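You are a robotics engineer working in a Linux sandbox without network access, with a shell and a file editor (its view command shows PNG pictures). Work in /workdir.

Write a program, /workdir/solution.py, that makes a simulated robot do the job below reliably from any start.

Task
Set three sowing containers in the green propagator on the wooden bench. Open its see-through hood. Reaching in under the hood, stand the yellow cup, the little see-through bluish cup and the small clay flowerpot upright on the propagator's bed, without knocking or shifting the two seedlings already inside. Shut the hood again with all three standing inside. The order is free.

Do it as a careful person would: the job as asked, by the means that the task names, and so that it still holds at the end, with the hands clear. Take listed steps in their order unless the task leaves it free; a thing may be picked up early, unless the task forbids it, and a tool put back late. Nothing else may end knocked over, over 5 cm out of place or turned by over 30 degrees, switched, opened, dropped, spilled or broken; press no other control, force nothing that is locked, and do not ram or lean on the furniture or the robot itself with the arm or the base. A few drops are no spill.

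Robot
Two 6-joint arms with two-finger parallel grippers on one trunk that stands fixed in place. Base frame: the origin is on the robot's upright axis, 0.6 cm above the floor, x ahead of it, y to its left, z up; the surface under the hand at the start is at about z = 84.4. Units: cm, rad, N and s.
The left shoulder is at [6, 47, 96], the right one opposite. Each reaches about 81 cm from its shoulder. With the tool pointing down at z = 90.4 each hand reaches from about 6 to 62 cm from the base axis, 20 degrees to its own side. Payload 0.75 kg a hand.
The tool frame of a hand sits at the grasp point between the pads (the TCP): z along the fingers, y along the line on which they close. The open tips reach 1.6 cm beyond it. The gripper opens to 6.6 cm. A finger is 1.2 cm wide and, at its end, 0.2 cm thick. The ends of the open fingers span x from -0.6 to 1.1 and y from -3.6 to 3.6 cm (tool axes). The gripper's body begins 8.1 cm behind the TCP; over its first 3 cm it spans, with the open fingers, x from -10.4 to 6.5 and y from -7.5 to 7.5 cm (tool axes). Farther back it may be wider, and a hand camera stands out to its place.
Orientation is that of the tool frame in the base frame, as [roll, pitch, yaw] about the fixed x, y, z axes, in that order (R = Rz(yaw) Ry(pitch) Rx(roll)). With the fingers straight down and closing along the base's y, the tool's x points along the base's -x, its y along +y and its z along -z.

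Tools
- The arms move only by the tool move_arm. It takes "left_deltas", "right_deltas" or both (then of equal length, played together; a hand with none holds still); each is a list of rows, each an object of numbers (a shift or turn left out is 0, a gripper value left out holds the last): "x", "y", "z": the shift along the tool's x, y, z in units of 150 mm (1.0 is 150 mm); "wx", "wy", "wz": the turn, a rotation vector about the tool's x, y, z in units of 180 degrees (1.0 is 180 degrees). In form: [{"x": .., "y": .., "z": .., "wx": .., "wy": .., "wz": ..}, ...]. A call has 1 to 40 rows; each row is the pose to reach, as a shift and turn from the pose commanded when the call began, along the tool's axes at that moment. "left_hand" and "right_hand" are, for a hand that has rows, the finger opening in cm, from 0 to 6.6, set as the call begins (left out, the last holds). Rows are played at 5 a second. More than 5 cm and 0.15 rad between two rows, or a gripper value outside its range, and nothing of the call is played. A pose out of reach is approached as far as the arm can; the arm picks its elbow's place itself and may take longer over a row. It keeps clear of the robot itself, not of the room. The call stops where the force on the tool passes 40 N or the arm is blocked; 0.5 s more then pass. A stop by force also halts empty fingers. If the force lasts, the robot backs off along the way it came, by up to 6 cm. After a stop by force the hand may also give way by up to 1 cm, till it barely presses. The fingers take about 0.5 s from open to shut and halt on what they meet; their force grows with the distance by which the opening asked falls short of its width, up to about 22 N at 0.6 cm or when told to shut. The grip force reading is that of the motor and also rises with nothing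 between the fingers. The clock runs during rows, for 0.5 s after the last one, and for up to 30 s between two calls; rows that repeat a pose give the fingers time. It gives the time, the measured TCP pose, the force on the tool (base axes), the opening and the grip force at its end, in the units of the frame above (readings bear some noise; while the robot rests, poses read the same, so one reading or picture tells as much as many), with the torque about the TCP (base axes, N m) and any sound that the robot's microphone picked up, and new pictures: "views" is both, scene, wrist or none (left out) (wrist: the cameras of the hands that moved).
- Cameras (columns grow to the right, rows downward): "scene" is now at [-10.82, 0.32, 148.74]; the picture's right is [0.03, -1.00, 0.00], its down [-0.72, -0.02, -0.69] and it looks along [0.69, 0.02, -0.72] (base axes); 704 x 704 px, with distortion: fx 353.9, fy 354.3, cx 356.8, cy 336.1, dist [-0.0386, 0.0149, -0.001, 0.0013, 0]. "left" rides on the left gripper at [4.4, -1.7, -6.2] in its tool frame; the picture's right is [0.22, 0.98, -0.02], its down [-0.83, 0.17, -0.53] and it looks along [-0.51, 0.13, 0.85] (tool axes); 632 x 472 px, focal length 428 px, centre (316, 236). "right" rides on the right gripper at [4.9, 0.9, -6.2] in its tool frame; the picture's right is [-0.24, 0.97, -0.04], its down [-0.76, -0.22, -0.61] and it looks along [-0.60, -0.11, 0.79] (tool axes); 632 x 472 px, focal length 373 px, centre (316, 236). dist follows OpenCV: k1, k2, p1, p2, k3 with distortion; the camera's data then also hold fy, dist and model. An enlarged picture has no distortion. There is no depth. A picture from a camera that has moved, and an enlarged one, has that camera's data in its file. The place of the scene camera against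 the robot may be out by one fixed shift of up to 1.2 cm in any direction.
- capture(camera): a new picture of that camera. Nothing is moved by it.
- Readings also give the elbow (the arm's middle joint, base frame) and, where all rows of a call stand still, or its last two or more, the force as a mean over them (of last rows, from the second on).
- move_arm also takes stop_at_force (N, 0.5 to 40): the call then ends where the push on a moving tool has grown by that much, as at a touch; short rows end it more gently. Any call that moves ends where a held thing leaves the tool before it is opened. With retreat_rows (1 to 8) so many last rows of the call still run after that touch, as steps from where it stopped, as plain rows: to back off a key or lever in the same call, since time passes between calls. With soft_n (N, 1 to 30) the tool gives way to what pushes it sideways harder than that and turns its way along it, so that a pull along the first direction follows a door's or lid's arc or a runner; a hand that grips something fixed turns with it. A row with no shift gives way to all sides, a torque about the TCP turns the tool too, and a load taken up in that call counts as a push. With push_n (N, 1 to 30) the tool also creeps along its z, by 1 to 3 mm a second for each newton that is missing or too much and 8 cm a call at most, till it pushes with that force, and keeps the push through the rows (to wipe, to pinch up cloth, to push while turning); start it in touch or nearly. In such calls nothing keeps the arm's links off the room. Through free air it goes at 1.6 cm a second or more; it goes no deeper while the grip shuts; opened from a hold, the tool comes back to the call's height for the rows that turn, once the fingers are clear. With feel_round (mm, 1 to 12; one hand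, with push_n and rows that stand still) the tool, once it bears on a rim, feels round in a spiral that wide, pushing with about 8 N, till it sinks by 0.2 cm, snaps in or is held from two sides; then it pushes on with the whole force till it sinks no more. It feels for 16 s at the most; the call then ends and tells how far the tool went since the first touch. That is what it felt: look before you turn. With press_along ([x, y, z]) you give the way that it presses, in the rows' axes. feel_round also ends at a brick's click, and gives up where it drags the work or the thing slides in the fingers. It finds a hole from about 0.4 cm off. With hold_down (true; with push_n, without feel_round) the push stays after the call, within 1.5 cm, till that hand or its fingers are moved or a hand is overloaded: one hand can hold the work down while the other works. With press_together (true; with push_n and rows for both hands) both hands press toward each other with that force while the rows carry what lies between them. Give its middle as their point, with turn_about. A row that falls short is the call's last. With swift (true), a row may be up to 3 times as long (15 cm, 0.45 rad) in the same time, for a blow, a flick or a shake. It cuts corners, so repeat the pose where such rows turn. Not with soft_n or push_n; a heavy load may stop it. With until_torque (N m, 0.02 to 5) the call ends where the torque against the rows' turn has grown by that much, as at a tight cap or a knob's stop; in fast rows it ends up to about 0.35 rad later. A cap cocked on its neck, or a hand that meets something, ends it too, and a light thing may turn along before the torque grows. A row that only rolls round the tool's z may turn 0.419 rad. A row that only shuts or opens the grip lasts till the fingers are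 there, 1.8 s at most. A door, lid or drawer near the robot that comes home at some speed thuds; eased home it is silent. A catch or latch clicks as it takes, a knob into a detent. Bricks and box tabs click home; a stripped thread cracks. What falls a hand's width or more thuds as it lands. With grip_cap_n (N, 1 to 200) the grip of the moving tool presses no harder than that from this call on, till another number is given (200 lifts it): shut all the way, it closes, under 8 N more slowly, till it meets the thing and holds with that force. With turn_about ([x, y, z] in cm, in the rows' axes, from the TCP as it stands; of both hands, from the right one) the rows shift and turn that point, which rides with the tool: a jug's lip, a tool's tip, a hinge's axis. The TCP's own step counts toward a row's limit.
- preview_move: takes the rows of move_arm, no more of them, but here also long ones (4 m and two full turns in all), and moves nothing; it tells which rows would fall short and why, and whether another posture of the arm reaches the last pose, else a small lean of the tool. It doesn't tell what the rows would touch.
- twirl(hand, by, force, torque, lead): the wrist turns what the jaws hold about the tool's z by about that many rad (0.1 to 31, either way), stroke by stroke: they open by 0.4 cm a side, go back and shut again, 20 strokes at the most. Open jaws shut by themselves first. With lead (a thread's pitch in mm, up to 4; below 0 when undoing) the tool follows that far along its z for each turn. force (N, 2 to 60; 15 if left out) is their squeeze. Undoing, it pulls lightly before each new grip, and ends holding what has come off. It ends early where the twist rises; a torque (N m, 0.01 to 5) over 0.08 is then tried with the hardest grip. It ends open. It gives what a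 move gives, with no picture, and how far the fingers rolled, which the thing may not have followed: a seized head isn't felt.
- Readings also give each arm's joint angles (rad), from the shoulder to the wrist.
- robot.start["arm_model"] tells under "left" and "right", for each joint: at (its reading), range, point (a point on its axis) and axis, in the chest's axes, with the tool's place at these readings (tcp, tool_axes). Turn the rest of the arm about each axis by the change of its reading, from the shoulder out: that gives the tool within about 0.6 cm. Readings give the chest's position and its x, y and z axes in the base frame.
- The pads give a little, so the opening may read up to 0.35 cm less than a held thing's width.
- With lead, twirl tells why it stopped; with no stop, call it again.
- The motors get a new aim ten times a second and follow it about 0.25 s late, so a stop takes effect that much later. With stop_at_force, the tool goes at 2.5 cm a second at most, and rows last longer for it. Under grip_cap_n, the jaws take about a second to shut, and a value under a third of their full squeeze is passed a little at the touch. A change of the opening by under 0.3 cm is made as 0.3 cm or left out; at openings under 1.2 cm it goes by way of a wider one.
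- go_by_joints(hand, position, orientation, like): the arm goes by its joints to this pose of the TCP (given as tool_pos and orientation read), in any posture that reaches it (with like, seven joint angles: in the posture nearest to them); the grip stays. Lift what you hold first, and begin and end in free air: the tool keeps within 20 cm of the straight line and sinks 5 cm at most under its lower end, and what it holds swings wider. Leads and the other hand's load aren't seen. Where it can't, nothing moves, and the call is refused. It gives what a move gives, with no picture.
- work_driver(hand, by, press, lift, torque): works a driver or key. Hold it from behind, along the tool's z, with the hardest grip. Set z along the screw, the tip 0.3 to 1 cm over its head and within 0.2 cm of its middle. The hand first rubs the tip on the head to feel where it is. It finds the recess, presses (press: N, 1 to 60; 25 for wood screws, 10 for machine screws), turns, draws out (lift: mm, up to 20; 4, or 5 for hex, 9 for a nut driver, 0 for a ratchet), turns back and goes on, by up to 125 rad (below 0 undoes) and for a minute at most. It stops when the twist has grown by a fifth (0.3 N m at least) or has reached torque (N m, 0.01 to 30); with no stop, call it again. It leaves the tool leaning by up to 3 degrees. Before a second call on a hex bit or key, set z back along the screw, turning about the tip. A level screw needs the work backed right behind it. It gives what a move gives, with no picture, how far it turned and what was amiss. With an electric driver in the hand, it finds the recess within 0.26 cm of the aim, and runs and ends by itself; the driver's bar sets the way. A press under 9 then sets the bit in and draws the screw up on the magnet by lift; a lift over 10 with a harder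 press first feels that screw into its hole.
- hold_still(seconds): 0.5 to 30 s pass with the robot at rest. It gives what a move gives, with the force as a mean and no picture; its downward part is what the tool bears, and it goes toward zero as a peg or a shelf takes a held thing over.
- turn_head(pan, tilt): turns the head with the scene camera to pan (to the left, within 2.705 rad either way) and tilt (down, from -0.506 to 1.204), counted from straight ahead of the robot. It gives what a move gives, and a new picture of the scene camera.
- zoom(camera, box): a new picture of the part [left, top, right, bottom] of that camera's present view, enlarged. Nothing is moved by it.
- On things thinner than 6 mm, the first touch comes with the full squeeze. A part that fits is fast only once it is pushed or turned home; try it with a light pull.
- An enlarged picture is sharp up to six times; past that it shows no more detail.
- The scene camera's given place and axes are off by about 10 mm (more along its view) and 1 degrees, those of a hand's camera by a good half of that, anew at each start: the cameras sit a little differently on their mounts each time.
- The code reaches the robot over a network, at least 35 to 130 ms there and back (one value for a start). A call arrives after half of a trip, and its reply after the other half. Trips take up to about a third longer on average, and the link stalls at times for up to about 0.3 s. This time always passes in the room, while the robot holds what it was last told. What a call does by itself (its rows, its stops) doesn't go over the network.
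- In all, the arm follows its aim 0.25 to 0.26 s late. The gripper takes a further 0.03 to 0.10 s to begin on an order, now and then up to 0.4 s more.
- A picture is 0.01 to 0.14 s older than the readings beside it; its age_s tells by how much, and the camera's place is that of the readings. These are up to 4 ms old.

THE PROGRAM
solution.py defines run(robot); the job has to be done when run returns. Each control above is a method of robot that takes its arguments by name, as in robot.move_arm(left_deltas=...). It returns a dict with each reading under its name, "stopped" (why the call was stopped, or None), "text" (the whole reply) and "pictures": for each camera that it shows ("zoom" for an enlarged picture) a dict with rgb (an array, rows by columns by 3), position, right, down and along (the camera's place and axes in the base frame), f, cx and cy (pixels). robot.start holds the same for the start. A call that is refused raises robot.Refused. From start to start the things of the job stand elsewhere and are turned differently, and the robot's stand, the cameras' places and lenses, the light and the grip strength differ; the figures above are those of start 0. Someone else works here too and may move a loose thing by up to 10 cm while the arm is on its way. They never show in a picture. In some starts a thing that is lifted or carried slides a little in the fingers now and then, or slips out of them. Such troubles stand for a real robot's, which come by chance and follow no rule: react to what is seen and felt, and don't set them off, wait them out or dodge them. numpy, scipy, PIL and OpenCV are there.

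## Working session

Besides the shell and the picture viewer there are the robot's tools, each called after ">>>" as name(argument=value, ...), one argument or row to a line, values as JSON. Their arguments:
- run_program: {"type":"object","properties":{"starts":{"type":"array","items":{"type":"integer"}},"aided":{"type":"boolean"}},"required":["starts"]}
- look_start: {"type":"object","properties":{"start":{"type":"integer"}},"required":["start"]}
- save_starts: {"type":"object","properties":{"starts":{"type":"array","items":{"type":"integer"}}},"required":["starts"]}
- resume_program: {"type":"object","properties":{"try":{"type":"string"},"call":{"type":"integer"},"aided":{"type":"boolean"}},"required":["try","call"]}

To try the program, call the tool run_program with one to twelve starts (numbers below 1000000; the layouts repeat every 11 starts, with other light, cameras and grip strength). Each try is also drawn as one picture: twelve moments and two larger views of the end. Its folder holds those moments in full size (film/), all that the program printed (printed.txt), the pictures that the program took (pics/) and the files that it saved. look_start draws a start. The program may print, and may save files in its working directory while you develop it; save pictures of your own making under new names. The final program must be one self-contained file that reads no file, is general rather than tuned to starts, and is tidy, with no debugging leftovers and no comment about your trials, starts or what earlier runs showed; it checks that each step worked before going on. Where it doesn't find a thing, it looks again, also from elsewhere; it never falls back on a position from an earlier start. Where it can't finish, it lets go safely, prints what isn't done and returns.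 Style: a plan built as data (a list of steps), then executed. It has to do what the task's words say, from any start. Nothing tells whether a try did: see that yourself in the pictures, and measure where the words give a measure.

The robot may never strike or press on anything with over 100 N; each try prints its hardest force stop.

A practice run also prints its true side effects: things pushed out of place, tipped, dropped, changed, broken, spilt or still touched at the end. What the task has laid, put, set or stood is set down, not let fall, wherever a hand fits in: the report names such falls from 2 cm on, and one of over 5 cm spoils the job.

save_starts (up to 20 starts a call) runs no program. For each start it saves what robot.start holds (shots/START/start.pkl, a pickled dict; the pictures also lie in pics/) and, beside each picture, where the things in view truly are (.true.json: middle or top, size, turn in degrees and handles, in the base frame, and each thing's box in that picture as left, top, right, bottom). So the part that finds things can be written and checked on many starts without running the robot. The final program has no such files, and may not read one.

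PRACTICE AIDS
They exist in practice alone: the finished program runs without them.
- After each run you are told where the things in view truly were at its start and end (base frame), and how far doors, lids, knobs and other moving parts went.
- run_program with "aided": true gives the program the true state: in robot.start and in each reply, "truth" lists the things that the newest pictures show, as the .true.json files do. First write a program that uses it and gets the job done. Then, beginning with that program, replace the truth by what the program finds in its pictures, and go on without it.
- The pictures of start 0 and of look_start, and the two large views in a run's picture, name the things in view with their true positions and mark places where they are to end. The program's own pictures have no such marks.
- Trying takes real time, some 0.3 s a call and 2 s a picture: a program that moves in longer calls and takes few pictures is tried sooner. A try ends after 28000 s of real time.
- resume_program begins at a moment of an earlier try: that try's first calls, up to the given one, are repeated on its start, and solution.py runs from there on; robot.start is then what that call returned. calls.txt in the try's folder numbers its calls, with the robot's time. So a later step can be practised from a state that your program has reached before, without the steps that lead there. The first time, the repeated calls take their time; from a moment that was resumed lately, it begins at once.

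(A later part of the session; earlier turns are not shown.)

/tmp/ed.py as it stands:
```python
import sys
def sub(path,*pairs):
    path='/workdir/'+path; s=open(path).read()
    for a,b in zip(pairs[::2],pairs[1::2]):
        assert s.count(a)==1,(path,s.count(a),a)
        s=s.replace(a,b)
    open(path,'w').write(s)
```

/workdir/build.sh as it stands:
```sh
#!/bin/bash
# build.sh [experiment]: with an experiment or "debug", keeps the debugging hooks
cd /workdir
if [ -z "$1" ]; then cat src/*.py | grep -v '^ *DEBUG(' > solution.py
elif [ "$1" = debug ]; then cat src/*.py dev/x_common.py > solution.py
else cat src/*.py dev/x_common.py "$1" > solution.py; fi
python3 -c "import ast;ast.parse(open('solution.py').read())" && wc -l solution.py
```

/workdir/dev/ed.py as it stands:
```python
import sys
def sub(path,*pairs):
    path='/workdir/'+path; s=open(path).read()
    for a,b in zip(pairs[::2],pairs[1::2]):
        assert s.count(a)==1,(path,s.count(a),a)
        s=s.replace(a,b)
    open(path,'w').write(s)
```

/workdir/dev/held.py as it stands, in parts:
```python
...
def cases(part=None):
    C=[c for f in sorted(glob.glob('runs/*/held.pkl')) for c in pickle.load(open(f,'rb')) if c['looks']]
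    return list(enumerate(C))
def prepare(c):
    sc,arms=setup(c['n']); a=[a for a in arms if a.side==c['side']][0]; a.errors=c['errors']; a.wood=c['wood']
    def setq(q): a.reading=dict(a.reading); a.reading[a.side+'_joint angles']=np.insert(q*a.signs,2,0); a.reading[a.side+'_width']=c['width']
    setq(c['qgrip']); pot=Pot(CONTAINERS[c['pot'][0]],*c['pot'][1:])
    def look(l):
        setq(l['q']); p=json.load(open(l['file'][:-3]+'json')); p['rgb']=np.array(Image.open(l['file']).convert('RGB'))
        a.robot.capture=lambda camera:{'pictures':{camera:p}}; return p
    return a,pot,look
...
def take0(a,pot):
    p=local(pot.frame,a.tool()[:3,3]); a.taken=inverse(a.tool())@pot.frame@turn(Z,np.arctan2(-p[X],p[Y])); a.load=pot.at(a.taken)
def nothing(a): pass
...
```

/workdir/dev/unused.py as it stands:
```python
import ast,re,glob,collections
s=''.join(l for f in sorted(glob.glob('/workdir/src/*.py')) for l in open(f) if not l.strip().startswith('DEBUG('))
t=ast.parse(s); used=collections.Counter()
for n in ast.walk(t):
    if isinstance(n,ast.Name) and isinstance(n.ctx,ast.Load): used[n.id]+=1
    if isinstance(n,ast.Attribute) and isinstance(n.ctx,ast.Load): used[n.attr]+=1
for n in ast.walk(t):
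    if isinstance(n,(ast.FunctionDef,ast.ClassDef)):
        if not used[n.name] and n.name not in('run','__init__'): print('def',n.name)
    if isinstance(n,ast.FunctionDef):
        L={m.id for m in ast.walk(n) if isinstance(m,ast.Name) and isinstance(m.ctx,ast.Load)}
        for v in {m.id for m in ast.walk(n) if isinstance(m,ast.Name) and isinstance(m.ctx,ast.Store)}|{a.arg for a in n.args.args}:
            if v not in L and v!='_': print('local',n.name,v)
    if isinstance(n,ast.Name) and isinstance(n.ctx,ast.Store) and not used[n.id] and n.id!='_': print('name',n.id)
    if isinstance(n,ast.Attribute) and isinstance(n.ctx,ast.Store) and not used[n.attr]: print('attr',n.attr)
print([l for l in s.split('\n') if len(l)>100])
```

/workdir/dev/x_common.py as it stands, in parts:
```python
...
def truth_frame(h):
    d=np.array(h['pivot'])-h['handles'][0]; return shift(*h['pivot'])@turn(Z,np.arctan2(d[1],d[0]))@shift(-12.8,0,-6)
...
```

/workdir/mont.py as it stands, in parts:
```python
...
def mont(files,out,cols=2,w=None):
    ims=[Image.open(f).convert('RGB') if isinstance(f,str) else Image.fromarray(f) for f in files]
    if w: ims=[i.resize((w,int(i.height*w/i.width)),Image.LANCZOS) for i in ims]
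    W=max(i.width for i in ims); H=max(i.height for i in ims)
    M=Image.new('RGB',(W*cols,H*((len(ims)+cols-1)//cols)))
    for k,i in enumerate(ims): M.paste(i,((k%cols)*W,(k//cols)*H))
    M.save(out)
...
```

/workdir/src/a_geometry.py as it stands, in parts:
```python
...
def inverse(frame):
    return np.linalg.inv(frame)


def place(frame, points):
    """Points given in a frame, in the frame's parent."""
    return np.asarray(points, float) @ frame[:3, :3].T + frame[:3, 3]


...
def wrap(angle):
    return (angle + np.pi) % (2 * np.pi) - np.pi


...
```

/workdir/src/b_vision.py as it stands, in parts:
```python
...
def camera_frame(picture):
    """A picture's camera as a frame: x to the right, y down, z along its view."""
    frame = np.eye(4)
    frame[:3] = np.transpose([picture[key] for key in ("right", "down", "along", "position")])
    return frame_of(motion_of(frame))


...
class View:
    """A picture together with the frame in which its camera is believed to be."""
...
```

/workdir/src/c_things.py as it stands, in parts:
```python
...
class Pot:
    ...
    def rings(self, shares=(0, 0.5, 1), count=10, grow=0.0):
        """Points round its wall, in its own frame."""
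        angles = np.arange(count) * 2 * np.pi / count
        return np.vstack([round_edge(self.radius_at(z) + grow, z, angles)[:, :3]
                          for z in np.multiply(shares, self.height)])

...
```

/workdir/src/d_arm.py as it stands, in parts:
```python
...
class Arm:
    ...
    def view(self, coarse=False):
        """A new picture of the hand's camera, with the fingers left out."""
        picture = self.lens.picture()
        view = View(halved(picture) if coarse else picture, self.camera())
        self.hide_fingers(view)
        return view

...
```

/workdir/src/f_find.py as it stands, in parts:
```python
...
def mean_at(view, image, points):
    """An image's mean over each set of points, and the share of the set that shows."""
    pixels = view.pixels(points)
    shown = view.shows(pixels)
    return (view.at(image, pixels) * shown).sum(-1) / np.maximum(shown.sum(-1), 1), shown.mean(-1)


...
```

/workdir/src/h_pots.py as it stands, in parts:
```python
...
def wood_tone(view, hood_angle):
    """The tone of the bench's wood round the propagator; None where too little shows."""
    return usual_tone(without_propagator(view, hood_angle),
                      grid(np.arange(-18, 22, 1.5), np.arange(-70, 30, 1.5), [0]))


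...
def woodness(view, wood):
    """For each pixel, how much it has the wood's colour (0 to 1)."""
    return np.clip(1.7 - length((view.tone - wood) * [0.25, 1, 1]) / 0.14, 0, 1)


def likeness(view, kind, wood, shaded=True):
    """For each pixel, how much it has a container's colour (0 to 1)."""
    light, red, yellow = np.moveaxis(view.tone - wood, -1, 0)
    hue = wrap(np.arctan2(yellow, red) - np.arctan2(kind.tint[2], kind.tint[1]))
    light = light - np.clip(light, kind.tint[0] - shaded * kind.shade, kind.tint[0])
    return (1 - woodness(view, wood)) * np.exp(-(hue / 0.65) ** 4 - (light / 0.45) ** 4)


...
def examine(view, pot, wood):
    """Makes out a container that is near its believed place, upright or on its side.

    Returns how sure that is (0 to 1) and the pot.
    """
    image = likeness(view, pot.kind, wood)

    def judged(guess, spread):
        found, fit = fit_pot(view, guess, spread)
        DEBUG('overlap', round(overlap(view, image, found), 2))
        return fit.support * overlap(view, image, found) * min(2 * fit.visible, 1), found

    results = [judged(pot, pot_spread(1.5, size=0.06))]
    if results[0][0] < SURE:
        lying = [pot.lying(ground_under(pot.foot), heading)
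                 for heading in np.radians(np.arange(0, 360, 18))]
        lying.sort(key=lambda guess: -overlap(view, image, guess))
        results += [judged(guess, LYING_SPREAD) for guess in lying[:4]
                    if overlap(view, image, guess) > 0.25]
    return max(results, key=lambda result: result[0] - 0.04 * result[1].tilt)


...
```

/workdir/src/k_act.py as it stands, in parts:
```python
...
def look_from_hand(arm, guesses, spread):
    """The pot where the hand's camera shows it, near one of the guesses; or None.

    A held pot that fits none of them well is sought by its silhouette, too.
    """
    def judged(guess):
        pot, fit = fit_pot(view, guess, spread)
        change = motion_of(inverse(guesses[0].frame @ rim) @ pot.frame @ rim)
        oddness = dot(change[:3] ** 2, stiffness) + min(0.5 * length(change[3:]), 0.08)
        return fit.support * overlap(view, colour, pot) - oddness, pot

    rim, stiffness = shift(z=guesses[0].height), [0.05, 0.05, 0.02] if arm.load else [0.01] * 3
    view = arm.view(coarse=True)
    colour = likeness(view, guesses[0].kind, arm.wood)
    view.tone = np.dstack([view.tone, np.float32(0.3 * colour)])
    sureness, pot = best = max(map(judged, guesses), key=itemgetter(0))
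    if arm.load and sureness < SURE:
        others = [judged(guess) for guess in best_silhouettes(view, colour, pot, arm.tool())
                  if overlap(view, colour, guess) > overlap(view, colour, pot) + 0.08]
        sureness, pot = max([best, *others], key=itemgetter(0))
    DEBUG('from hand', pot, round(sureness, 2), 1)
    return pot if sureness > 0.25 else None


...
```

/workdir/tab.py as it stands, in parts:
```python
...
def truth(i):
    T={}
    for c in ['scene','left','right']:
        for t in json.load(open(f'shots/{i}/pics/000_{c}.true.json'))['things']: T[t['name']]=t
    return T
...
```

```bash
cd /workdir && sed -i 's/a.taken=inverse(a.tool())@pot.frame@turn(Z,np.arctan2(-p\[X\],p\[Y\])); /a.pinched=inverse(a.tool())@pot.frame@turn(Z,np.arctan2(-p[X],p[Y])); a.cant=np.zeros(6); /' dev/held.py && export OMP_NUM_THREADS=1 OPENBLAS_NUM_THREADS=1 && time python dev/held.py 2>&1 | tail -3 | cut -c1-1500
python - <<'E'
import sys; sys.path.insert(0,'dev')
from ed import sub
sub('src/h_pots.py','''def likeness(view, kind, wood, shaded=True):
    """For each pixel, how much it has a container's colour (0 to 1)."""
    light, red, yellow = np.moveaxis(view.tone - wood, -1, 0)
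    hue = wrap(np.arctan2(yellow, red) - np.arctan2(kind.tint[2], kind.tint[1]))
    light = light - np.clip(light, kind.tint[0] - shaded * kind.shade, kind.tint[0])
    return (1 - woodness(view, wood)) * np.exp(-(hue / 0.65) ** 4 - (light / 0.45) ** 4)
''','''def odd_hues(view, kind, wood):
    """For each pixel, how far its hue lies from a container's usual one."""
    _, red, yellow = np.moveaxis(view.tone - wood, -1, 0)
    return wrap(np.arctan2(yellow, red) - np.arctan2(kind.tint[2], kind.tint[1]))


def likeness(view, kind, wood, shaded=True, odd_hue=0.0):
    """For each pixel, how much it has a container's colour (0 to 1)."""
    hue, light = odd_hues(view, kind, wood) - odd_hue, view.tone[..., 0] - wood[0]
    light = light - np.clip(light, kind.tint[0] - shaded * kind.shade, kind.tint[0])
    return (1 - woodness(view, wood)) * np.exp(-(hue / 0.65) ** 4 - (light / 0.45) ** 4)


def own_likeness(view, pot, wood):
    """The likeness, tuned to the hue that shows where a pot is believed to be."""
    usual, inside = likeness(view, pot.kind, wood), place(pot.frame, pot.rings(count=30, grow=-0.8))
    weighted, weight = (mean_at(view, image, inside)[0]
                        for image in (usual * odd_hues(view, pot.kind, wood), usual))
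    return likeness(view, pot.kind, wood, odd_hue=weighted / (weight + 0.05))
''','''    image = likeness(view, pot.kind, wood)

    def judged''','''    image = own_likeness(view, pot, wood)

    def judged''')
sub('src/k_act.py','likeness(view, guesses[0].kind, arm.wood)','own_likeness(view, guesses[0], arm.wood)')
E
python dev/hue2.py runs/036_start219 75; time python dev/held.py 2>&1 | tail -3 | cut -c1-1500
```

```text
new p50/90/100 xy [0.28 0.57 1.23] z [0.22 0.47 0.78] tilt [0.99 2.93 5.5 ] | old [0.3  0.8  2.98] [0.21 0.55 2.25]
42:[-0.1 -0.8  0.7]6/3 63:[-1.  -0.2  0.1]3/6 63:[-1.2 -0.1  0.2]6/6 63:[-1.1 -0.1  0.3]6/7 64:[-0.3  0.6 -0.3]5/11
c 40 r 0.09 15.9 0.0 [32.0, -19.0, 3.0]
c 40 r 0.02 14.9 0.0 [30.0, -33.0, 3.0]
c 40 r 0.03 13.9 0.0 [31.0, -26.0, 3.0]
c 43 r 0.63 6.3 0.0 [11.0, -28.0, 3.0]
c 43 r 0.03 29.4 0.0 [44.0, -12.0, 4.0]
c 49 z 0.39 46.1 1.4 [50.0, 7.0, 3.0]
c 55 z 0.73 2.9 0.0 [18.0, -23.0, 3.0]
c 56 z 0.37 47.2 1.4 [51.0, 8.0, 3.0]
c 57 z 0.03 69.4 0.0 [44.0, -89.0, 3.0]
c 59 z 0.72 3.2 0.0 [19.0, -23.0, 3.0]
c 60 z 0.31 48.1 1.4 [52.0, 8.0, 4.0]
c 63 z 0.71 2.6 0.0 [17.0, -23.0, 3.0]
c 64 z 0.36 45.8 1.4 [49.0, 7.0, 3.0]
c 64 z 0.28 60.9 1.4 [53.0, 24.0, 3.0]
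c 65 z 0.38 45.3 1.4 [50.0, 6.0, 3.0]
c 65 z 0.31 60.9 1.4 [53.0, 24.0, 3.0]
c 69 l 0.37 4.2 0.0 [15.0, -29.0, 3.0]
c 69 l 0.36 4.2 0.0 [15.0, -29.0, 3.0]
c 69 l 0.43 4.4 1.4 [15.0, -29.0, 3.0]
c 73 l 0.03 21.2 0.0 [7.0, -44.0, 4.0]
new p50/90/100 xy [0.28 0.6  1.84] z [0.22 0.46 0.78] tilt [ 0.9   2.95 15.29] | old [0.3  0.8  2.98] [0.21 0.55 2.25]
17:[ 0.8 -0.7  0.4]17/2 17:[ 1.  -0.1  0.5]17/5 17:[0.9 0.5 0.4]13/7 51:[-0.1  0.3  0.1]5/11 63:[-1.8  0.1 -0. ]8/10 63:[-1.7  0.2 -0.1]3/7 63:[-1.5 -0.2  0.1]3/6 63:[-1.5 -0.   0.1]3/6 63:[-1.8 -0.   0.4]8/7 64:[-0.3  0.6 -0.3]5/11
real	1m15.126s
user	2m23.642s
sys	0m0.875s

real	1m15.233s
user	2m25.879s
sys	0m0.623s
```

```bash
cd /workdir && export OMP_NUM_THREADS=1 && cat > dev/hue3.py <<'E'
from held import *
import json
def head_hue(i,k):
    s=pickle.load(open(f'shots/{i}/start.pkl','rb')); T=truth(i)
    F=truth_frame(T['propagator hood']); p=s['pictures']['scene']
    v=View(p,inverse(F)@camera_frame(p)); wood=wood_tone(v,0.1)
    B={t['name']:t['box'] for t in json.load(open(f'shots/{i}/pics/000_scene.true.json'))['things'] if 'box' in t}
    l,t,r,b=B[TNAME[k.name]]; w,h=r-l,b-t
    return np.median(odd_hues(v,k,wood)[int(t+.45*h):int(t+.75*h),int(l+.35*w):int(l+.65*w)])
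if __name__=='__main__':
  ims=[]
  for i,c in cases():
    a,pot,look=prepare(c); take0(a,pot); hs=[]
    for l in c['looks']:
        look(l); v=a.view(coarse=True); g=a.held
        usual, inside = likeness(v, g.kind, a.wood), place(g.frame, g.rings(count=30, grow=-0.8))
        lit=likeness(v,g.kind,a.wood,False)
        hs.append([mean_at(v,u*odd_hues(v,g.kind,a.wood),inside)[0]/(mean_at(v,u,inside)[0]+.05) for u in (usual,lit)])
        if i in (17,63) and len(hs)==1: ims+=[np.uint8(v.rgb)]+[np.uint8(255*np.dstack([x]*3)) for x in (usual,own_likeness(v,g,a.wood))]
    if pot.kind.heavy or i in (17,63): print(i,c['n'],pot.kind.name[0],round(head_hue(c['n'],pot.kind),2),np.median(hs,0),end=' | ')
  mont(ims,'pics/m.png',3,316)
E
python dev/hue3.py
```

```text
2 12 c -0.24 [-0.35 -0.34] | 4 14 c -0.05 [0.11 0.11] | 5 14 c -0.05 [-0.1  -0.09] | 9 15 c -0.24 [-0.41 -0.38] | 11 20 c -0.01 [-0.12 -0.11] | 16 21 c 0.01 [-0.11 -0.04] | 17 11 c -0.31 [-0.44 -0.3 ] | 18 11 c -0.31 [-0.38 -0.33] | 20 11 c -0.31 [-0.35 -0.31] | 24 16 c 0.07 [0.13 0.15] | 28 17 c -0.27 [-0.38 -0.3 ] | 29 17 c -0.27 [-0.39 -0.37] | 33 18 c -0.16 [-0.06 -0.06] | 37 19 c -0.0 [-0.25 -0.18] | 38 19 c -0.0 [-0.15 -0.15] | 42 24 c -0.05 [-0.17 -0.03] | 43 24 c -0.05 [-0.08 -0.05] | 44 24 c -0.05 [-0.07 -0.03] | 45 24 c -0.05 [-0.03 -0.03] | 50 110 c 0.01 [-0.11 -0.07] | 52 111 c 0.27 [0.27 0.27] | 56 116 c 0.27 [0.1  0.17] | 57 116 c 0.27 [0.07 0.07] | 62 118 c -0.0 [-0.07 -0.06] | 63 120 y -0.01 [0.05 0.02] | 65 120 c 0.33 [0.34 0.34] | 
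```

View /workdir/pics/m.png

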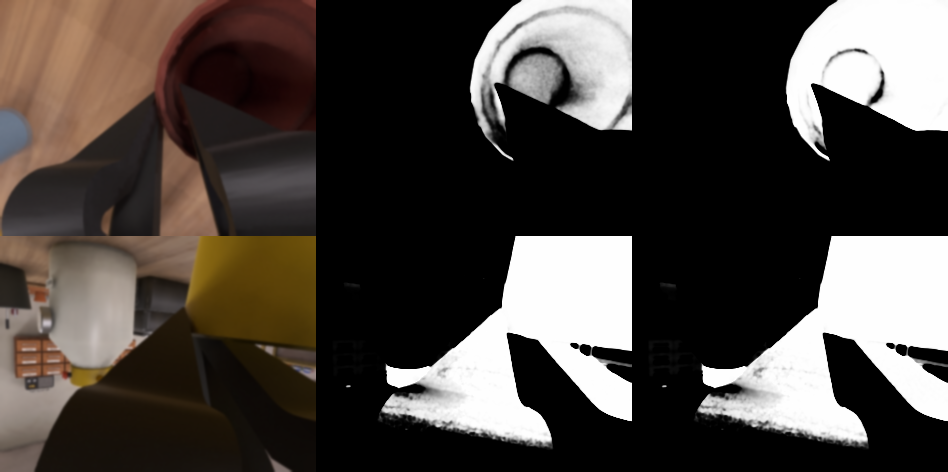

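```bash
cd /workdir && export OMP_NUM_THREADS=1 OPENBLAS_NUM_THREADS=1 && python - <<'E'
import sys; sys.path.insert(0,'dev')
from ed import sub
sub('src/h_pots.py','''    """The likeness, tuned to the hue that shows where a pot is believed to be."""''',
'''    """The likeness, with allowance for an odd hue that shows where a pot is believed to be."""''',
'''    return likeness(view, pot.kind, wood, odd_hue=weighted / (weight + 0.05))
''','''    hue = weighted / (weight + 0.02)
    return likeness(view, pot.kind, wood, odd_hue=hue - np.clip(hue, -0.2, 0.2))
''')
E
python dev/hue2.py runs/036_start219 75 | awk '$4>0.3'; python dev/held.py 2>&1 | tail -3 | cut -c1-1500
```

```text
c 43 r 0.61 6.3 0.0 [11.0, -28.0, 3.0]
c 49 z 0.39 46.5 1.4 [50.0, 7.0, 3.0]
c 55 z 0.7 2.9 0.0 [18.0, -23.0, 3.0]
c 56 z 0.35 47.2 1.4 [51.0, 8.0, 3.0]
c 59 z 0.69 3.2 0.0 [19.0, -23.0, 3.0]
c 63 z 0.68 2.6 0.0 [17.0, -23.0, 3.0]
c 64 z 0.35 45.8 1.4 [49.0, 7.0, 3.0]
c 65 z 0.37 45.3 1.4 [50.0, 6.0, 3.0]
c 65 z 0.31 60.9 1.4 [53.0, 24.0, 3.0]
c 69 l 0.36 4.2 0.0 [15.0, -29.0, 3.0]
c 69 l 0.35 4.2 0.0 [15.0, -29.0, 3.0]
c 69 l 0.41 4.4 1.4 [15.0, -29.0, 3.0]
new p50/90/100 xy [0.28 0.55 1.38] z [0.22 0.46 1.1 ] tilt [ 0.99  2.94 12.95] | old [0.3  0.8  2.98] [0.21 0.55 2.25]
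17:[ 0.3 -1.   1.1]15/2 63:[-0.3 -0.4 -0.3]8/3 63:[-1.4 -0.1  0.4]7/7 64:[-0.3  0.6 -0.3]5/11
```

```bash
cd /workdir && awk '{printf "%s:%s:%s ", $1,$2,substr($4,1,1); if (NF>4) print $0}' runs/036_start221/calls.txt; echo; cat src/d_arm.py | sed -n 95,330p
```

```text
1:6.8:m 2:13.4:m 3:14.5:t 4:17.0:t 5:17.2:z 6:26.8:t 7:28.4:t 8:33.2:m 9:33.3:c 10:43.3:m 11:48.1:m 12:48.2:c 13:54.8:m 14:54.9:c 15:57.3:m 16:57.4:c 17:64.0:m 18:64.1:c 19:69.4:m 20:69.5:c 21:78.5:m 22:84.7:m 23:90.8:m 24:90.8:c 25:98.8:m 26:98.9:c 27:103.0:m 28:103.1:c 29:108.5:m 30:113.6:m 31:113.7:c 32:118.9:m 33:119.0:c 34:122.5:m 35:122.7:c 36:132.9:m 37:137.7:m 38:137.8:z 39:144.0:t 40:144.1:z 41:146.3:t 42:146.7:z 43:148.3:t 44:148.8:z 45:150.3:t 46:150.8:z 47:158.3:m 48:164.8:m 49:165.8:m 50:165.9:c 51:168.4:m 52:169.4:m 53:169.5:c 54:179.0:m 55:212.0:m 56:213.2:m 57:215.2:m 58:217.0:m 59:223.2:m 60:226.5:m 61:228.7:m 62:230.9:m 63:234.0:m 64:235.2:t 65:235.4:z 66:238.0:t 67:238.1:z 68:238.7:z 69:239.3:z 70:245.3:m 71:250.8:m 72:251.9:t 73:252.0:z 74:252.6:z 75:254.3:m 76:254.4:c 77:255.9:m 78:257.1:m 79:258.4:m 80:260.2:m 81:261.4:m 82:262.6:m 83:263.6:m 84:265.6:m 85:267.3:m 86:267.4:c 87:271.7:m 88:271.8:c 89:276.5:m 90:276.6:c 91:280.2:m 92:280.2:c 93:282.9:m 94:285.2:m 95:287.4:m 96:289.0:m 97:291.2:m 98:291.3:c 99:292.7:t 100:292.9:z 101:293.3:z 102:293.7:z 103:301.2:m 104:307.6:m 105:313.8:m 106:314.9:t 107:315.1:z 108:315.6:z 109:316.9:m 110:317.0:c 111:319.7:m 112:320.8:t 113:320.9:z 114:321.4:z 115:322.6:m 116:324.1:m 117:324.1:c 118:325.7:m 119:327.5:m 120:328.7:m 121:331.0:m 122:332.4:m 123:332.5:c 124:337.5:m 125:337.6:c 126:341.7:m 127:341.8:c 128:349.5:m 129:349.7:c 130:357.3:m 131:357.4:c 132:359.7:m 133:361.1:m 134:363.3:m 135:365.6:m 136:367.4:m 137:367.5:c 138:369.0:t 139:369.1:z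 140:369.7:z 141:370.3:z 142:379.1:m 143:380.3:t 144:380.4:z 145:380.9:z 146:381.3:c 147:383.0:m 148:384.2:m 149:386.1:m 150:387.3:m 151:389.5:m 152:390.9:m 153:391.0:c 154:396.0:m 155:396.1:c 156:399.6:m 157:399.7:c 158:404.2:m 159:404.3:c 160:406.0:m 161:407.4:m 162:410.1:m 163:411.9:m 164:413.9:m 165:414.0:c 166:420.4:m 167:421.5:t 168:421.7:z 169:422.2:z 170:422.7:z 171:426.7:m 172:427.9:m 173:429.9:m 174:431.8:m 175:437.8:m 176:441.2:m 177:443.4:m 178:445.5:m 179:448.5:m 180:449.6:t 181:449.8:z 
        return self.root(errors) @ links(q + errors[6:12])[2]

    def camera(self, q=None, errors=None):
        errors = self.errors if errors is None else errors
        return self.tool(q, errors) @ self.bracket @ frame_of(errors[12:])

    def joints(self, tool):
        """The joint readings at which the tool truly has this frame in the world."""
        return joints_for(inverse(self.root(self.errors)) @ tool) - self.errors[6:12]

    def calibrate(self):
        """Estimates the errors from sightings: joints, camera frame and its information."""
        prior = np.diag(ERROR_SPREAD ** -2)
        for _ in range(6):
            normal, pull = prior.copy(), -prior @ self.errors
            for q, frame, information in self.sightings:
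                miss, slope = slopes(lambda e: motion_of(inverse(frame) @ self.camera(q, e)),
                                     self.errors, 1e-6)
                weighted = slope.T @ information / np.sqrt(1 + miss @ information @ miss / 12)
                normal, pull = normal + weighted @ slope, pull - weighted @ miss
            self.doubt = inverse(normal)
            self.errors = self.errors + self.doubt @ pull

    def balls(self, q, opening):
        """Centres and radii of balls that cover the hand, and then the rest of the arm."""
        finger = FINGER_BALLS + [0, opening / 2, 0, 0]
        lens = np.r_[place(self.bracket, [0, 0, -1.2]), 1.6]
        hand = np.vstack([finger, finger * [1, -1, 1, 1], lens, BODY_BALLS])
        elbow, wrist, tool = links(q + self.errors[6:12])
        shares = np.linspace(0, 1, 8)[:, None]
        centres = np.concatenate([spread_over(tool, hand[:, :3]),
                                  wrist[:, None] + (elbow - wrist)[:, None] * shares,
                                  elbow[:, None] * shares[:-1:2]], 1)
        return place(self.root(self.errors), centres), np.r_[hand[:, 3], [4] * 8, 0, 4, 4, 4]

    def part_gaps(self, q, scene, opening):
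        """For a stack of joint readings, the clearances of the fingertips and of all else."""
        result = np.full((len(q), 2), -9.0)
        usable = in_range(q)
        if not usable.any():
            return result
        centres, radii = self.balls(q[usable], opening)
        gaps = np.minimum(scene.thing_distance(centres), ground_distance(centres))
        other = self.other.balls(self.other.q[None], 0)[0][0]
        for start, end, radius in ((0, -12, 11), (-12, -5, 6), (-5, -4, 6)):
            gaps = np.minimum(gaps, rod_distance(centres, other[start], other[end]) - radius)
        gaps = np.stack([(gaps - radii)[:, part].min(1) for part in (radii < 0.8, radii > 0.8)], -1)

        hand, (wrist, elbow, shoulder) = centres[:, :-15], (centres[:, [i]] for i in (-12, -5, -4))
        ahead, aside, _ = np.moveaxis(local(self.stand, hand), -1, 0)
        own = np.min([rod_distance(hand, shoulder - [0, 0, 12], shoulder) - 8,
                      rod_distance(hand, shoulder, elbow) - 4,
                      rod_distance(hand, elbow, wrist) - 4.5,
                      np.maximum(ahead + 8, np.abs(aside) - 58)], 0) - radii[:-15]
        cramped = (own.min(1) < 0) | (length((wrist - shoulder)[:, 0, :2]) < 6)
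        result[usable] = np.where(cramped[:, None], -9.0, gaps)
        return result

    def clearance(self, q, scene, opening):
        return self.part_gaps(q, scene, opening).min(1)

    def gaps(self, q, scene):
        """Columns of its parts' clearances, and of its load's from things and the ground."""
        gaps = self.part_gaps(q, scene, self.opening)
        if not self.load:
            return gaps
        wall = spread_over(self.tool(np.nan_to_num(q)) @ self.load.frame, self.load.rings())
        return np.c_[gaps, scene.thing_distance(wall).min(1), 0.8 * ground_distance(wall).min(1)]

    def resting_command(self):
        """The frame that the robot takes as commanded at the start and after a stop."""
        return self.shoulder @ links(self.q - np.radians(SAG[1]) * loads(self.q))[2]

    def commands_along(self, path):
        """Tool frames, in the robot's frame, that lead joint readings by sag and friction."""
        leads = []
        for move, q in zip(np.diff(path, axis=0), path[1:]):
            self.directions = np.where(np.abs(move) > 3e-4, np.sign(move).astype(int),
                                       self.directions)
            leads.append(self.trim[self.directions, range(6)] - lag(q, self.directions))
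        DEBUG('lead', self, leads[-1])
        aims = self.shoulder @ links(path[1:] + leads)[2]
        commands = []
        for before, after in zip([self.command, *aims], aims):
            motion = motion_of(inverse(before) @ after)
            parts = int(max(length(motion[:3]) / 4.8, length(motion[3:]) / 0.14)) + 1
            commands += [before @ frame_of(motion * (k + 1) / parts) for k in range(parts)]
        return np.array(commands + commands[-1:])

    def play(self, commands):
        """Sends tool frames, in the robot's frame, as rows; returns what stopped them, if any."""
        for part in np.array_split(commands, -(-len(commands) // 40)):
            rows = [dict(zip(ROW_KEYS, map(float, motion / ROW_UNITS)))
                    for motion in motion_of(inverse(self.command) @ part)]
            self.reading = self.other.reading = self.robot.move_arm(
                **{f"{self.side}_deltas": rows, f"{self.side}_hand": self.opening})
            self.command = part[-1]
            if self.reading["stopped"]:
                DEBUG('STOPPED', self.reading["stopped"], self.reading["text"])
                for arm in (self, self.other):
                    arm.command = arm.resting_command()
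                break
        return self.reading["stopped"]

    def follow(self, path, speed=15.0, free=True):
        """Goes along joint readings at about this many cm a second; tells whether it got through.

        The friction in a stretched arm can read as a force, so it goes on after a stop there.
        What is left over after a move through free air trims the next one.
        """
        start = self.q
        for _ in range(5):
            path = paced(np.vstack([self.q, path]), speed)
            stop = self.play(self.commands_along(path))
            DEBUG('follow', self, path, None, free and not stop)
            if not (stop and "force" in stop and self.q[2] < STRETCHED_ELBOW):
                break
            path, speed = path[np.argmin(length(path - self.q)):], np.min(speed)
        if free and stop:
            raise Trouble(f"the {self.side} arm {stop.split(';')[0]}")
        if free:
            self.trim *= 0.5 if np.abs(path[-1] - start).max() > 0.4 else 1
            self.trim[self.directions, range(6)] += 0.7 * np.clip(path[-1] - self.q, -0.01, 0.01)
            self.trim = np.clip(self.trim, -0.02, 0.02)
        return not stop

    def settle(self, tool, tolerance=0.15):
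        """Closes the last millimetres to a frame in the world."""
        trim = self.trim.copy()
        for attempt in range(5):
            if length((tool - self.tool())[:3, 3]) < tolerance + 0.04 * attempt:
                return
            self.slide(tool)
        self.trim = trim
        DEBUG('unsettled', (tool - self.tool())[:3, 3], self.q, self.reading[self.side + '_wrist_force'])
        if length((tool - self.tool())[:3, 3]) > 0.9:
            raise Trouble(f"the {self.side} hand doesn't get where it should")

    def line(self, start, end):
        """Joint readings along a straight line between two tool frames."""
        motion = motion_of(inverse(start) @ end)
        count = 2 + int(max(length(motion[:3]) / 0.7, length(motion[3:]) / 0.03))
        return self.joints(start @ frame_of(np.linspace(0, 1, count)[:, None] * motion))

    def slide(self, tool, speed=5.0, free=True):
        """Moves the tool straight to a frame in the world."""
        path = self.line(self.tool(), tool)
        if not in_range(path, -0.05).all() or np.abs(np.diff(path, axis=0)).max() > 0.5:
            raise Trouble(f"the {self.side} arm can't go straight on")
        return self.follow(path[1:], speed, free)

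    def grip(self, opening, rows=5):
        self.opening = opening
        if all(self.play(np.array([self.command] * rows)) for _ in range(3)):
            raise Trouble(f"the {self.side} fingers were halted")

    def view(self, coarse=False):
        """A new picture of the hand's camera, with the fingers left out."""
        picture = self.lens.picture()
        view = View(halved(picture) if coarse else picture, self.camera())
        self.hide_fingers(view)
        return view

    def hide_fingers(self, view):
        for side in (1, -1):
            corners = (FINGER_HULL + [0, self.width / 2, 0]) * [1, side, 1]
            view.hide_hull(place(self.tool(), corners), view.size[X] // 52)
        if self.load:
            wall = place(self.load.frame, self.load.rings((0.6, 1), 24))
            view.uncover_hull(place(self.tool(), wall[wall[:, X] > 1.8]))
```

```bash
cd /workdir && ./build.sh debug
```

```text
2557 solution.py
```

>>> run_program(
  starts=[219,50,56,221],
  aided=true,
)

```text
start 219: the program ran to its end; ended at 519 s after 216 calls; force stops 0; side effects: none; picture: runs/038_start219/film.png
truly, at the start (base frame, cm): propagator hood middle [49.1, 65.1, 101.8], turned to 8.2 degrees (shut 0.0, open 48.0); dosing cup middle [37.1, 25.5, 88.0], turned 109.0 degrees; yellow drinking cup middle [57.4, 22.0, 90.0], turned 3.0 degrees; small clay flowerpot middle [66.6, 40.8, 88.3], turned -51.0 degrees; basil seedling middle [41.5, 80.0, 92.9], turned 142.0 degrees; mint seedling middle [44.1, 63.2, 92.9], turned 87.0 degrees; bean seed tub middle [51.0, -47.0, 90.0], turned -86.0 degrees; limewash pot middle [46.2, -66.3, 88.0], turned -86.0 degrees; propagator switch middle [32.2, 78.1, 87.3], turned to -0.0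 degrees (shut 0.0, open 40.0); sprayer thumb button middle [65.8, -23.0, 108.7], slid to -0.0 (shut 0.0, open 0.5)
truly, at the end (base frame, cm): propagator hood middle [47.7, 65.0, 100.0], turned to -0.0 degrees (shut 0.0, open 48.0); dosing cup middle [53.0, 54.9, 93.0], turned 164.0 degrees; yellow drinking cup middle [44.8, 50.6, 95.1], turned 19.0 degrees; small clay flowerpot middle [41.4, 70.5, 93.3], turned -110.0 degrees; basil seedling middle [41.5, 80.0, 92.9], turned 142.0 degrees; mint seedling middle [44.1, 63.2, 92.9], turned 87.0 degrees; propagator switch middle [32.2, 78.1, 87.3], turned to -0.0 degrees (shut 0.0, open 40.0)
truly, parts that move: propagator hood turns from 0 (shut) to 48 (open) degrees: 8.2 at the start, -0 to 47.5 on the way, -0 at the end; propagator switch turns from 0 (shut) to 40 (open) degrees: -0 at the start, -0 to -0 on the way, -0 at the end; sprayer thumb button slides from 0 (shut) to 5 (open) mm: -0 at the start, -0 to -0 on the way, -0 at the end; label drawer slides from 0 (shut) to 288 (open) mm: 0 at the start, 0 to 0 on the way, 0 at the end; seed drawer slides from 0 (shut) to 288 (open) mm: 0 at the start, 0 to 0 on the way, 0 at the end; sprayer vent button slides from 0 (shut) to 5 (open) mm: -0 at the start, -0 to -0 on the way, -0 at the end; sprayer plunger slides from 0 (shut) to 100 (open) mm: -0 at the start, -0 to -0 on the way, -0 at the end; polisher brush wheel turns from 0 (shut) to 360 (open) degrees: 0 at the start, 0 to 0 on the way, 0 at the end
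Couldn't carry it to the bed: the yellow cup has slid to the fingertips.
All three stand under the shut hood.

start 50: the program ran to its end; ended at 586 s after 239 calls; force stops 0; side effects: none; picture: runs/038_start50/film.png
truly, at the start (base frame, cm): propagator hood middle [56.7, 35.2, 101.5], turned to 5.8 degrees (shut 0.0, open 48.0); dosing cup middle [38.3, 6.0, 88.1], turned 40.0 degrees; propagator bed top [55.9, 35.3, 90.2], turned -95.0 degrees; yellow drinking cup middle [35.5, -20.5, 90.0], turned 129.0 degrees; small clay flowerpot middle [63.1, -14.6, 88.5], turned 84.0 degrees; basil seedling middle [52.4, 43.2, 93.6], turned 148.0 degrees; mint seedling middle [61.7, 30.4, 93.6], turned -148.0 degrees; sprayer vent button middle [43.9, -49.8, 106.9], slid to -0.0 (shut 0.0, open 0.5); sprayer plunger middle [49.0, -50.2, 112.3], slid to -0.0 (shut 0.0, open 10.0); sprayer thumb button middle [48.1, -59.2, 109.0], slid to -0.0 (shut 0.0, open 0.5); pressure sprayer middle [48.1, -51.2, 97.0], turned -95.0 degrees; propagator switch middle [42.5, 50.6, 87.6], turned to -0.0 degrees (shut 0.0, open 40.0); bean seed tub middle [41.5, -75.9, 90.3], turned -95.0 degrees
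truly, at the end (base frame, cm): propagator hood middle [55.7, 35.3, 100.3], turned to -0.0 degrees (shut 0.0, open 48.0); dosing cup middle [51.4, 51.2, 93.1], turned 97.0 degrees; propagator bed top [55.9, 35.3, 90.2], turned -95.0 degrees; yellow drinking cup middle [49.7, 21.4, 95.0], turned -122.0 degrees; small clay flowerpot middle [51.0, 32.0, 93.5], turned 158.0 degrees; basil seedling middle [52.4, 43.2, 93.6], turned 148.0 degrees; mint seedling middle [61.7, 30.4, 93.6], turned -148.0 degrees
truly, parts that move: propagator hood turns from 0 (shut) to 48 (open) degrees: 5.8 at the start, -0 to 48 on the way, -0 at the end; sprayer vent button slides from 0 (shut) to 5 (open) mm: -0 at the start, -0 to -0 on the way, -0 at the end; sprayer plunger slides from 0 (shut) to 100 (open) mm: -0 at the start, -0 to -0 on the way, -0 at the end; sprayer thumb button slides from 0 (shut) to 5 (open) mm: -0 at the start, -0 to -0 on the way, -0 at the end; propagator switch turns from 0 (shut) to 40 (open) degrees: -0 at the start, -0 to -0 on the way, -0 at the end; label drawer slides from 0 (shut) to 288 (open) mm: 0 at the start, 0 to 0 on the way, 0 at the end; seed drawer slides from 0 (shut) to 288 (open) mm: 0 at the start, 0 to 0 on the way, 0 at the end; pot drawer slides from 0 (shut) to 288 (open) mm: 0 at the start, 0 to 0 on the way, 0 at the end
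All three stand under the shut hood.

start 56: the program ran to its end; ended at 435 s after 174 calls; force stops 0; side effects: none; picture: runs/038_start56/film.png
truly, at the start (base frame, cm): propagator hood middle [36.7, 74.3, 99.8], turned to -0.0 degrees (shut 0.0, open 48.0); dosing cup middle [39.0, 48.2, 87.9], turned 149.0 degrees; propagator bed top [36.9, 74.3, 89.8], turned -83.0 degrees; yellow drinking cup middle [61.7, 34.7, 89.9], turned 15.0 degrees; small clay flowerpot middle [72.4, 53.2, 88.1], turned 165.0 degrees; basil seedling middle [31.5, 89.8, 93.1], turned 83.0 degrees; mint seedling middle [33.4, 78.3, 93.1], turned -16.0 degrees; limewash pot middle [42.9, -56.9, 87.8], turned -83.0 degrees; bean seed tub middle [46.5, -37.3, 89.8], turned -83.0 degrees; label drawer middle [36.3, 44.8, 71.2], slid to 0.0 (shut 0.0, open 28.8)
truly, at the end (base frame, cm): propagator hood middle [36.7, 74.3, 99.8], turned to -0.0 degrees (shut 0.0, open 48.0); dosing cup middle [41.3, 66.5, 92.9], turned 127.0 degrees; yellow drinking cup middle [34.2, 59.8, 94.9], turned 40.0 degrees; small clay flowerpot middle [32.1, 68.9, 93.1], turned 125.0 degrees; basil seedling middle [31.5, 89.8, 93.1], turned 83.0 degrees; mint seedling middle [33.4, 78.3, 93.1], turned -16.0 degrees
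truly, parts that move: propagator hood turns from 0 (shut) to 48 (open) degrees: -0 at the start, -0 to 48 on the way, -0 at the end; label drawer slides from 0 (shut) to 288 (open) mm: 0 at the start, 0 to 0 on the way, 0 at the end; propagator switch turns from 0 (shut) to 40 (open) degrees: -0 at the start, -0 to -0 on the way, -0 at the end; seed drawer slides from 0 (shut) to 288 (open) mm: 0 at the start, 0 to 0 on the way, 0 at the end; sprayer vent button slides from 0 (shut) to 5 (open) mm: -0 at the start, -0 to -0 on the way, -0 at the end; sprayer plunger slides from 0 (shut) to 100 (open) mm: -0 at the start, -0 to -0 on the way, -0 at the end; polisher brush wheel turns from 0 (shut) to 360 (open) degrees: 0 at the start, 0 to 0 on the way, 0 at the end; polisher buff wheel turns from 0 (shut) to 360 (open) degrees: -0 at the start, -0 to -0 on the way, -0 at the end
All three stand under the shut hood.

start 221: the program ran to its end; ended at 438 s after 180 calls; force stops 0; side effects: none; picture: runs/038_start221/film.png
truly, at the start (base frame, cm): propagator hood middle [36.7, 74.3, 99.8], turned to -0.0 degrees (shut 0.0, open 48.0); dosing cup middle [39.0, 48.2, 87.9], turned 149.0 degrees; yellow drinking cup middle [61.7, 34.7, 89.9], turned 15.0 degrees; small clay flowerpot middle [72.4, 53.2, 88.1], turned 165.0 degrees; basil seedling middle [31.5, 89.8, 93.1], turned 83.0 degrees; mint seedling middle [33.4, 78.3, 93.1], turned -16.0 degrees; limewash pot middle [42.9, -56.9, 87.8], turned -83.0 degrees; bean seed tub middle [46.5, -37.3, 89.8], turned -83.0 degrees; label drawer middle [36.3, 44.8, 71.2], slid to 0.0 (shut 0.0, open 28.8)
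truly, at the end (base frame, cm): propagator hood middle [36.7, 74.3, 99.8], turned to -0.0 degrees (shut 0.0, open 48.0); dosing cup middle [40.8, 66.8, 92.9], turned 136.0 degrees; yellow drinking cup middle [34.5, 59.8, 94.9], turned 50.0 degrees; small clay flowerpot middle [31.8, 68.8, 93.1], turned 105.0 degrees; basil seedling middle [31.5, 89.8, 93.1], turned 83.0 degrees; mint seedling middle [33.4, 78.3, 93.1], turned -16.0 degrees
truly, parts that move: propagator hood turns from 0 (shut) to 48 (open) degrees: -0 at the start, -0 to 48 on the way, -0 at the end; label drawer slides from 0 (shut) to 288 (open) mm: 0 at the start, 0 to 0 on the way, 0 at the end; propagator switch turns from 0 (shut) to 40 (open) degrees: -0 at the start, -0 to -0 on the way, -0 at the end; seed drawer slides from 0 (shut) to 288 (open) mm: 0 at the start, 0 to 0 on the way, 0 at the end; sprayer vent button slides from 0 (shut) to 5 (open) mm: -0 at the start, -0 to -0 on the way, -0 at the end; sprayer plunger slides from 0 (shut) to 100 (open) mm: -0 at the start, -0 to -0 on the way, -0 at the end; sprayer thumb button slides from 0 (shut) to 5 (open) mm: -0 at the start, -0 to -0 on the way, -0 at the end; polisher brush wheel turns from 0 (shut) to 360 (open) degrees: 0 at the start, 0 to 0 on the way, 0 at the end
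All three stand under the shut hood.
```

```bash
cd /workdir && grep -h "examined\|!!\|TROUBLE\|STOPPED" runs/038_start{219,50,56,221}/debug.txt | cut -c1-150 | head -40; ./build.sh && python dev/unused.py; awk 'length>100' solution.py; grep -n -i "debug\|truth\|open(" solution.py; cp solution.py dev/old/solution_039.py; cp -r src dev/old/src_039
```

```text
  # examined yellow mid [  6.84 -43.93   5.1 ] tilt 0 | true-est [ 0.05  0.42 -0.1 ] tilt 0 dr -0.03 0.85
  # examined bluish mid [-13.43 -39.11   3.05] tilt 0 | true-est [ 0.27  0.34 -0.05] tilt 0 dr 0.00 0.8
  # examined clay f mid [ 17.42 -25.64   3.34] tilt 0 | true-est [-0.18  0.32 -0.04] tilt 0 dr -0.01 0.7
  !! call 80 move_arm yellow drinking cup moved [  6.88 -43.52   5.  ] -> [  7.09 -43.43   5.2 ] 2 tools [  3.71 -45.01  11.12] [ -58.93 -147.79   23.
  # TROUBLE Couldn't carry it to the bed: the yellow cup has slid to the fingertips. 
  # examined yellow mid [  6.06 -41.25   5.09] tilt 0 | true-est [-0.    0.49  0.01] tilt 0 dr -0.02 0.84
  # examined bluish mid [-13.42 -39.03   3.04] tilt 0 | true-est [ 0.26  0.26 -0.04] tilt 0 dr 0.01 0.8
  # examined clay f mid [ 17.44 -25.7    3.34] tilt 0 | true-est [-0.2   0.38 -0.04] tilt 0 dr -0.01 0.72
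  !! call 152 move_arm dosing cup moved [-13.16 -38.76   3.  ] -> [-12.97 -38.97   3.1 ] 1 tools [-13.14 -35.97   6.66] [ -58.93 -147.79   23.09]
  !! call 164 move_arm dosing cup moved [  4.33 -10.49   8.3 ] -> [  4.64 -10.41   8.  ] 0 tools [ 1.66 -8.83 11.98] [ -58.94 -147.82   23.15]
  !! call 185 move_arm yellow drinking cup moved [  6.05 -40.76   5.1 ] -> [  5.84 -40.95   5.1 ] 2 tools [  4.78 -37.58  10.35] [ -58.94 -147.82   23
  # examined yellow mid [-15.67 -57.94   4.73] tilt 0 | true-est [0.64 0.48 0.07] tilt 0 dr -0.00 0.81
  # examined bluish mid [-15.16 -31.13   2.84] tilt 0 | true-est [0.43 0.31 0.06] tilt 0 dr 0.01 0.78
  # examined clay f mid [ 11.69 -49.42   3.3 ] tilt 0 | true-est [0.2  0.42 0.  ] tilt 0 dr 0.03 0.68
  !! call 114 move_arm small clay flowerpot moved [ 11.89 -49.     3.3 ] -> [ 12.29 -48.96   3.4 ] 2 tools [-62.44  45.95  23.61] [ 11.7  -52.2    5.6
  !! call 141 move_arm small clay flowerpot moved [ -1.86 -33.12   3.3 ] -> [ -2.08 -32.94   3.3 ] 0 tools [ -5.07 -29.6    8.68] [ -46.04 -127.36   2
  !! call 142 move_arm small clay flowerpot moved [ -2.08 -32.94   3.3 ] -> [ -2.   -32.73   3.5 ] 4 tools [ -2.87 -29.84   6.05] [ -46.04 -127.36   2
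  !! call 204 move_arm yellow drinking cup moved [ -5.5  -37.08   4.8 ] -> [ -5.72 -36.9    4.8 ] 0 tools [ -7.75 -33.17  11.62] [ -45.88 -127.14   22
  !! call 206 move_arm yellow drinking cup moved [ -5.72 -36.9    4.8 ] -> [ -5.49 -37.18   5.2 ] 8 tools [ -5.61 -34.11   8.77] [ -45.88 -127.14   22
  !! call 216 move_arm yellow drinking cup moved [ -4.43 -14.38  10.  ] -> [ -4.83 -14.42   9.9 ] 3 tools [ -6.65 -11.93  14.1 ] [ -45.88 -127.14   22
  # examined yellow mid [ 19.73 -42.42   5.1 ] tilt 0 | true-est [0.02 0.05 0.  ] tilt 0 dr -0.03 0.84
  # examined bluish mid [ -1.37 -26.28   3.05] tilt 0 | true-est [0.25 0.09 0.05] tilt 0 dr 0.00 0.74
  # examined clay f mid [ 32.79 -25.28   3.26] tilt 0 | true-est [-0.15 -0.04  0.04] tilt 0 dr 0.02 0.8
  !! call 82 move_arm dosing cup moved [ -0.91 -26.11   3.1 ] -> [ -1.16 -26.49   3.2 ] 4 tools [ -3.91 -25.34   6.12] [ -56.85 -155.14   22.91]
  !! call 91 move_arm dosing cup moved [ 3.24 -8.09  8.2 ] -> [ 3.41 -8.31  8.1 ] 0 tools [ 0.5  -6.6  11.63] [ -56.85 -155.14   22.91]
  # examined yellow mid [ 20.17 -42.74   5.12] tilt 0 | true-est [-0.42  0.37 -0.02] tilt 0 dr -0.04 0.83
  # examined bluish mid [ -0.97 -26.48   3.06] tilt 0 | true-est [-0.15  0.29  0.04] tilt 0 dr -0.01 0.73
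  # examined clay f mid [ 33.2  -25.53   3.28] tilt 0 | true-est [-0.56  0.2   0.02] tilt 0 dr -0.00 0.81
  !! call 77 move_arm dosing cup moved [ -1.12 -26.19   3.1 ] -> [ -0.8  -26.03   3.1 ] 0 tools [ -5.32 -27.68   7.76] [ -58.05 -153.89   23.67]
  !! call 81 move_arm dosing cup moved [ -0.7  -26.04   3.1 ] -> [ -0.95 -26.41   3.4 ] 8 tools [ -3.63 -25.18   6.12] [ -58.05 -153.89   23.67]
  !! call 92 move_arm dosing cup moved [ 2.64 -8.01  8.4 ] -> [ 2.95 -7.95  8.1 ] 0 tools [-0.15 -6.61 11.39] [ -58.05 -153.9    23.63]
2446 solution.py
[]
```

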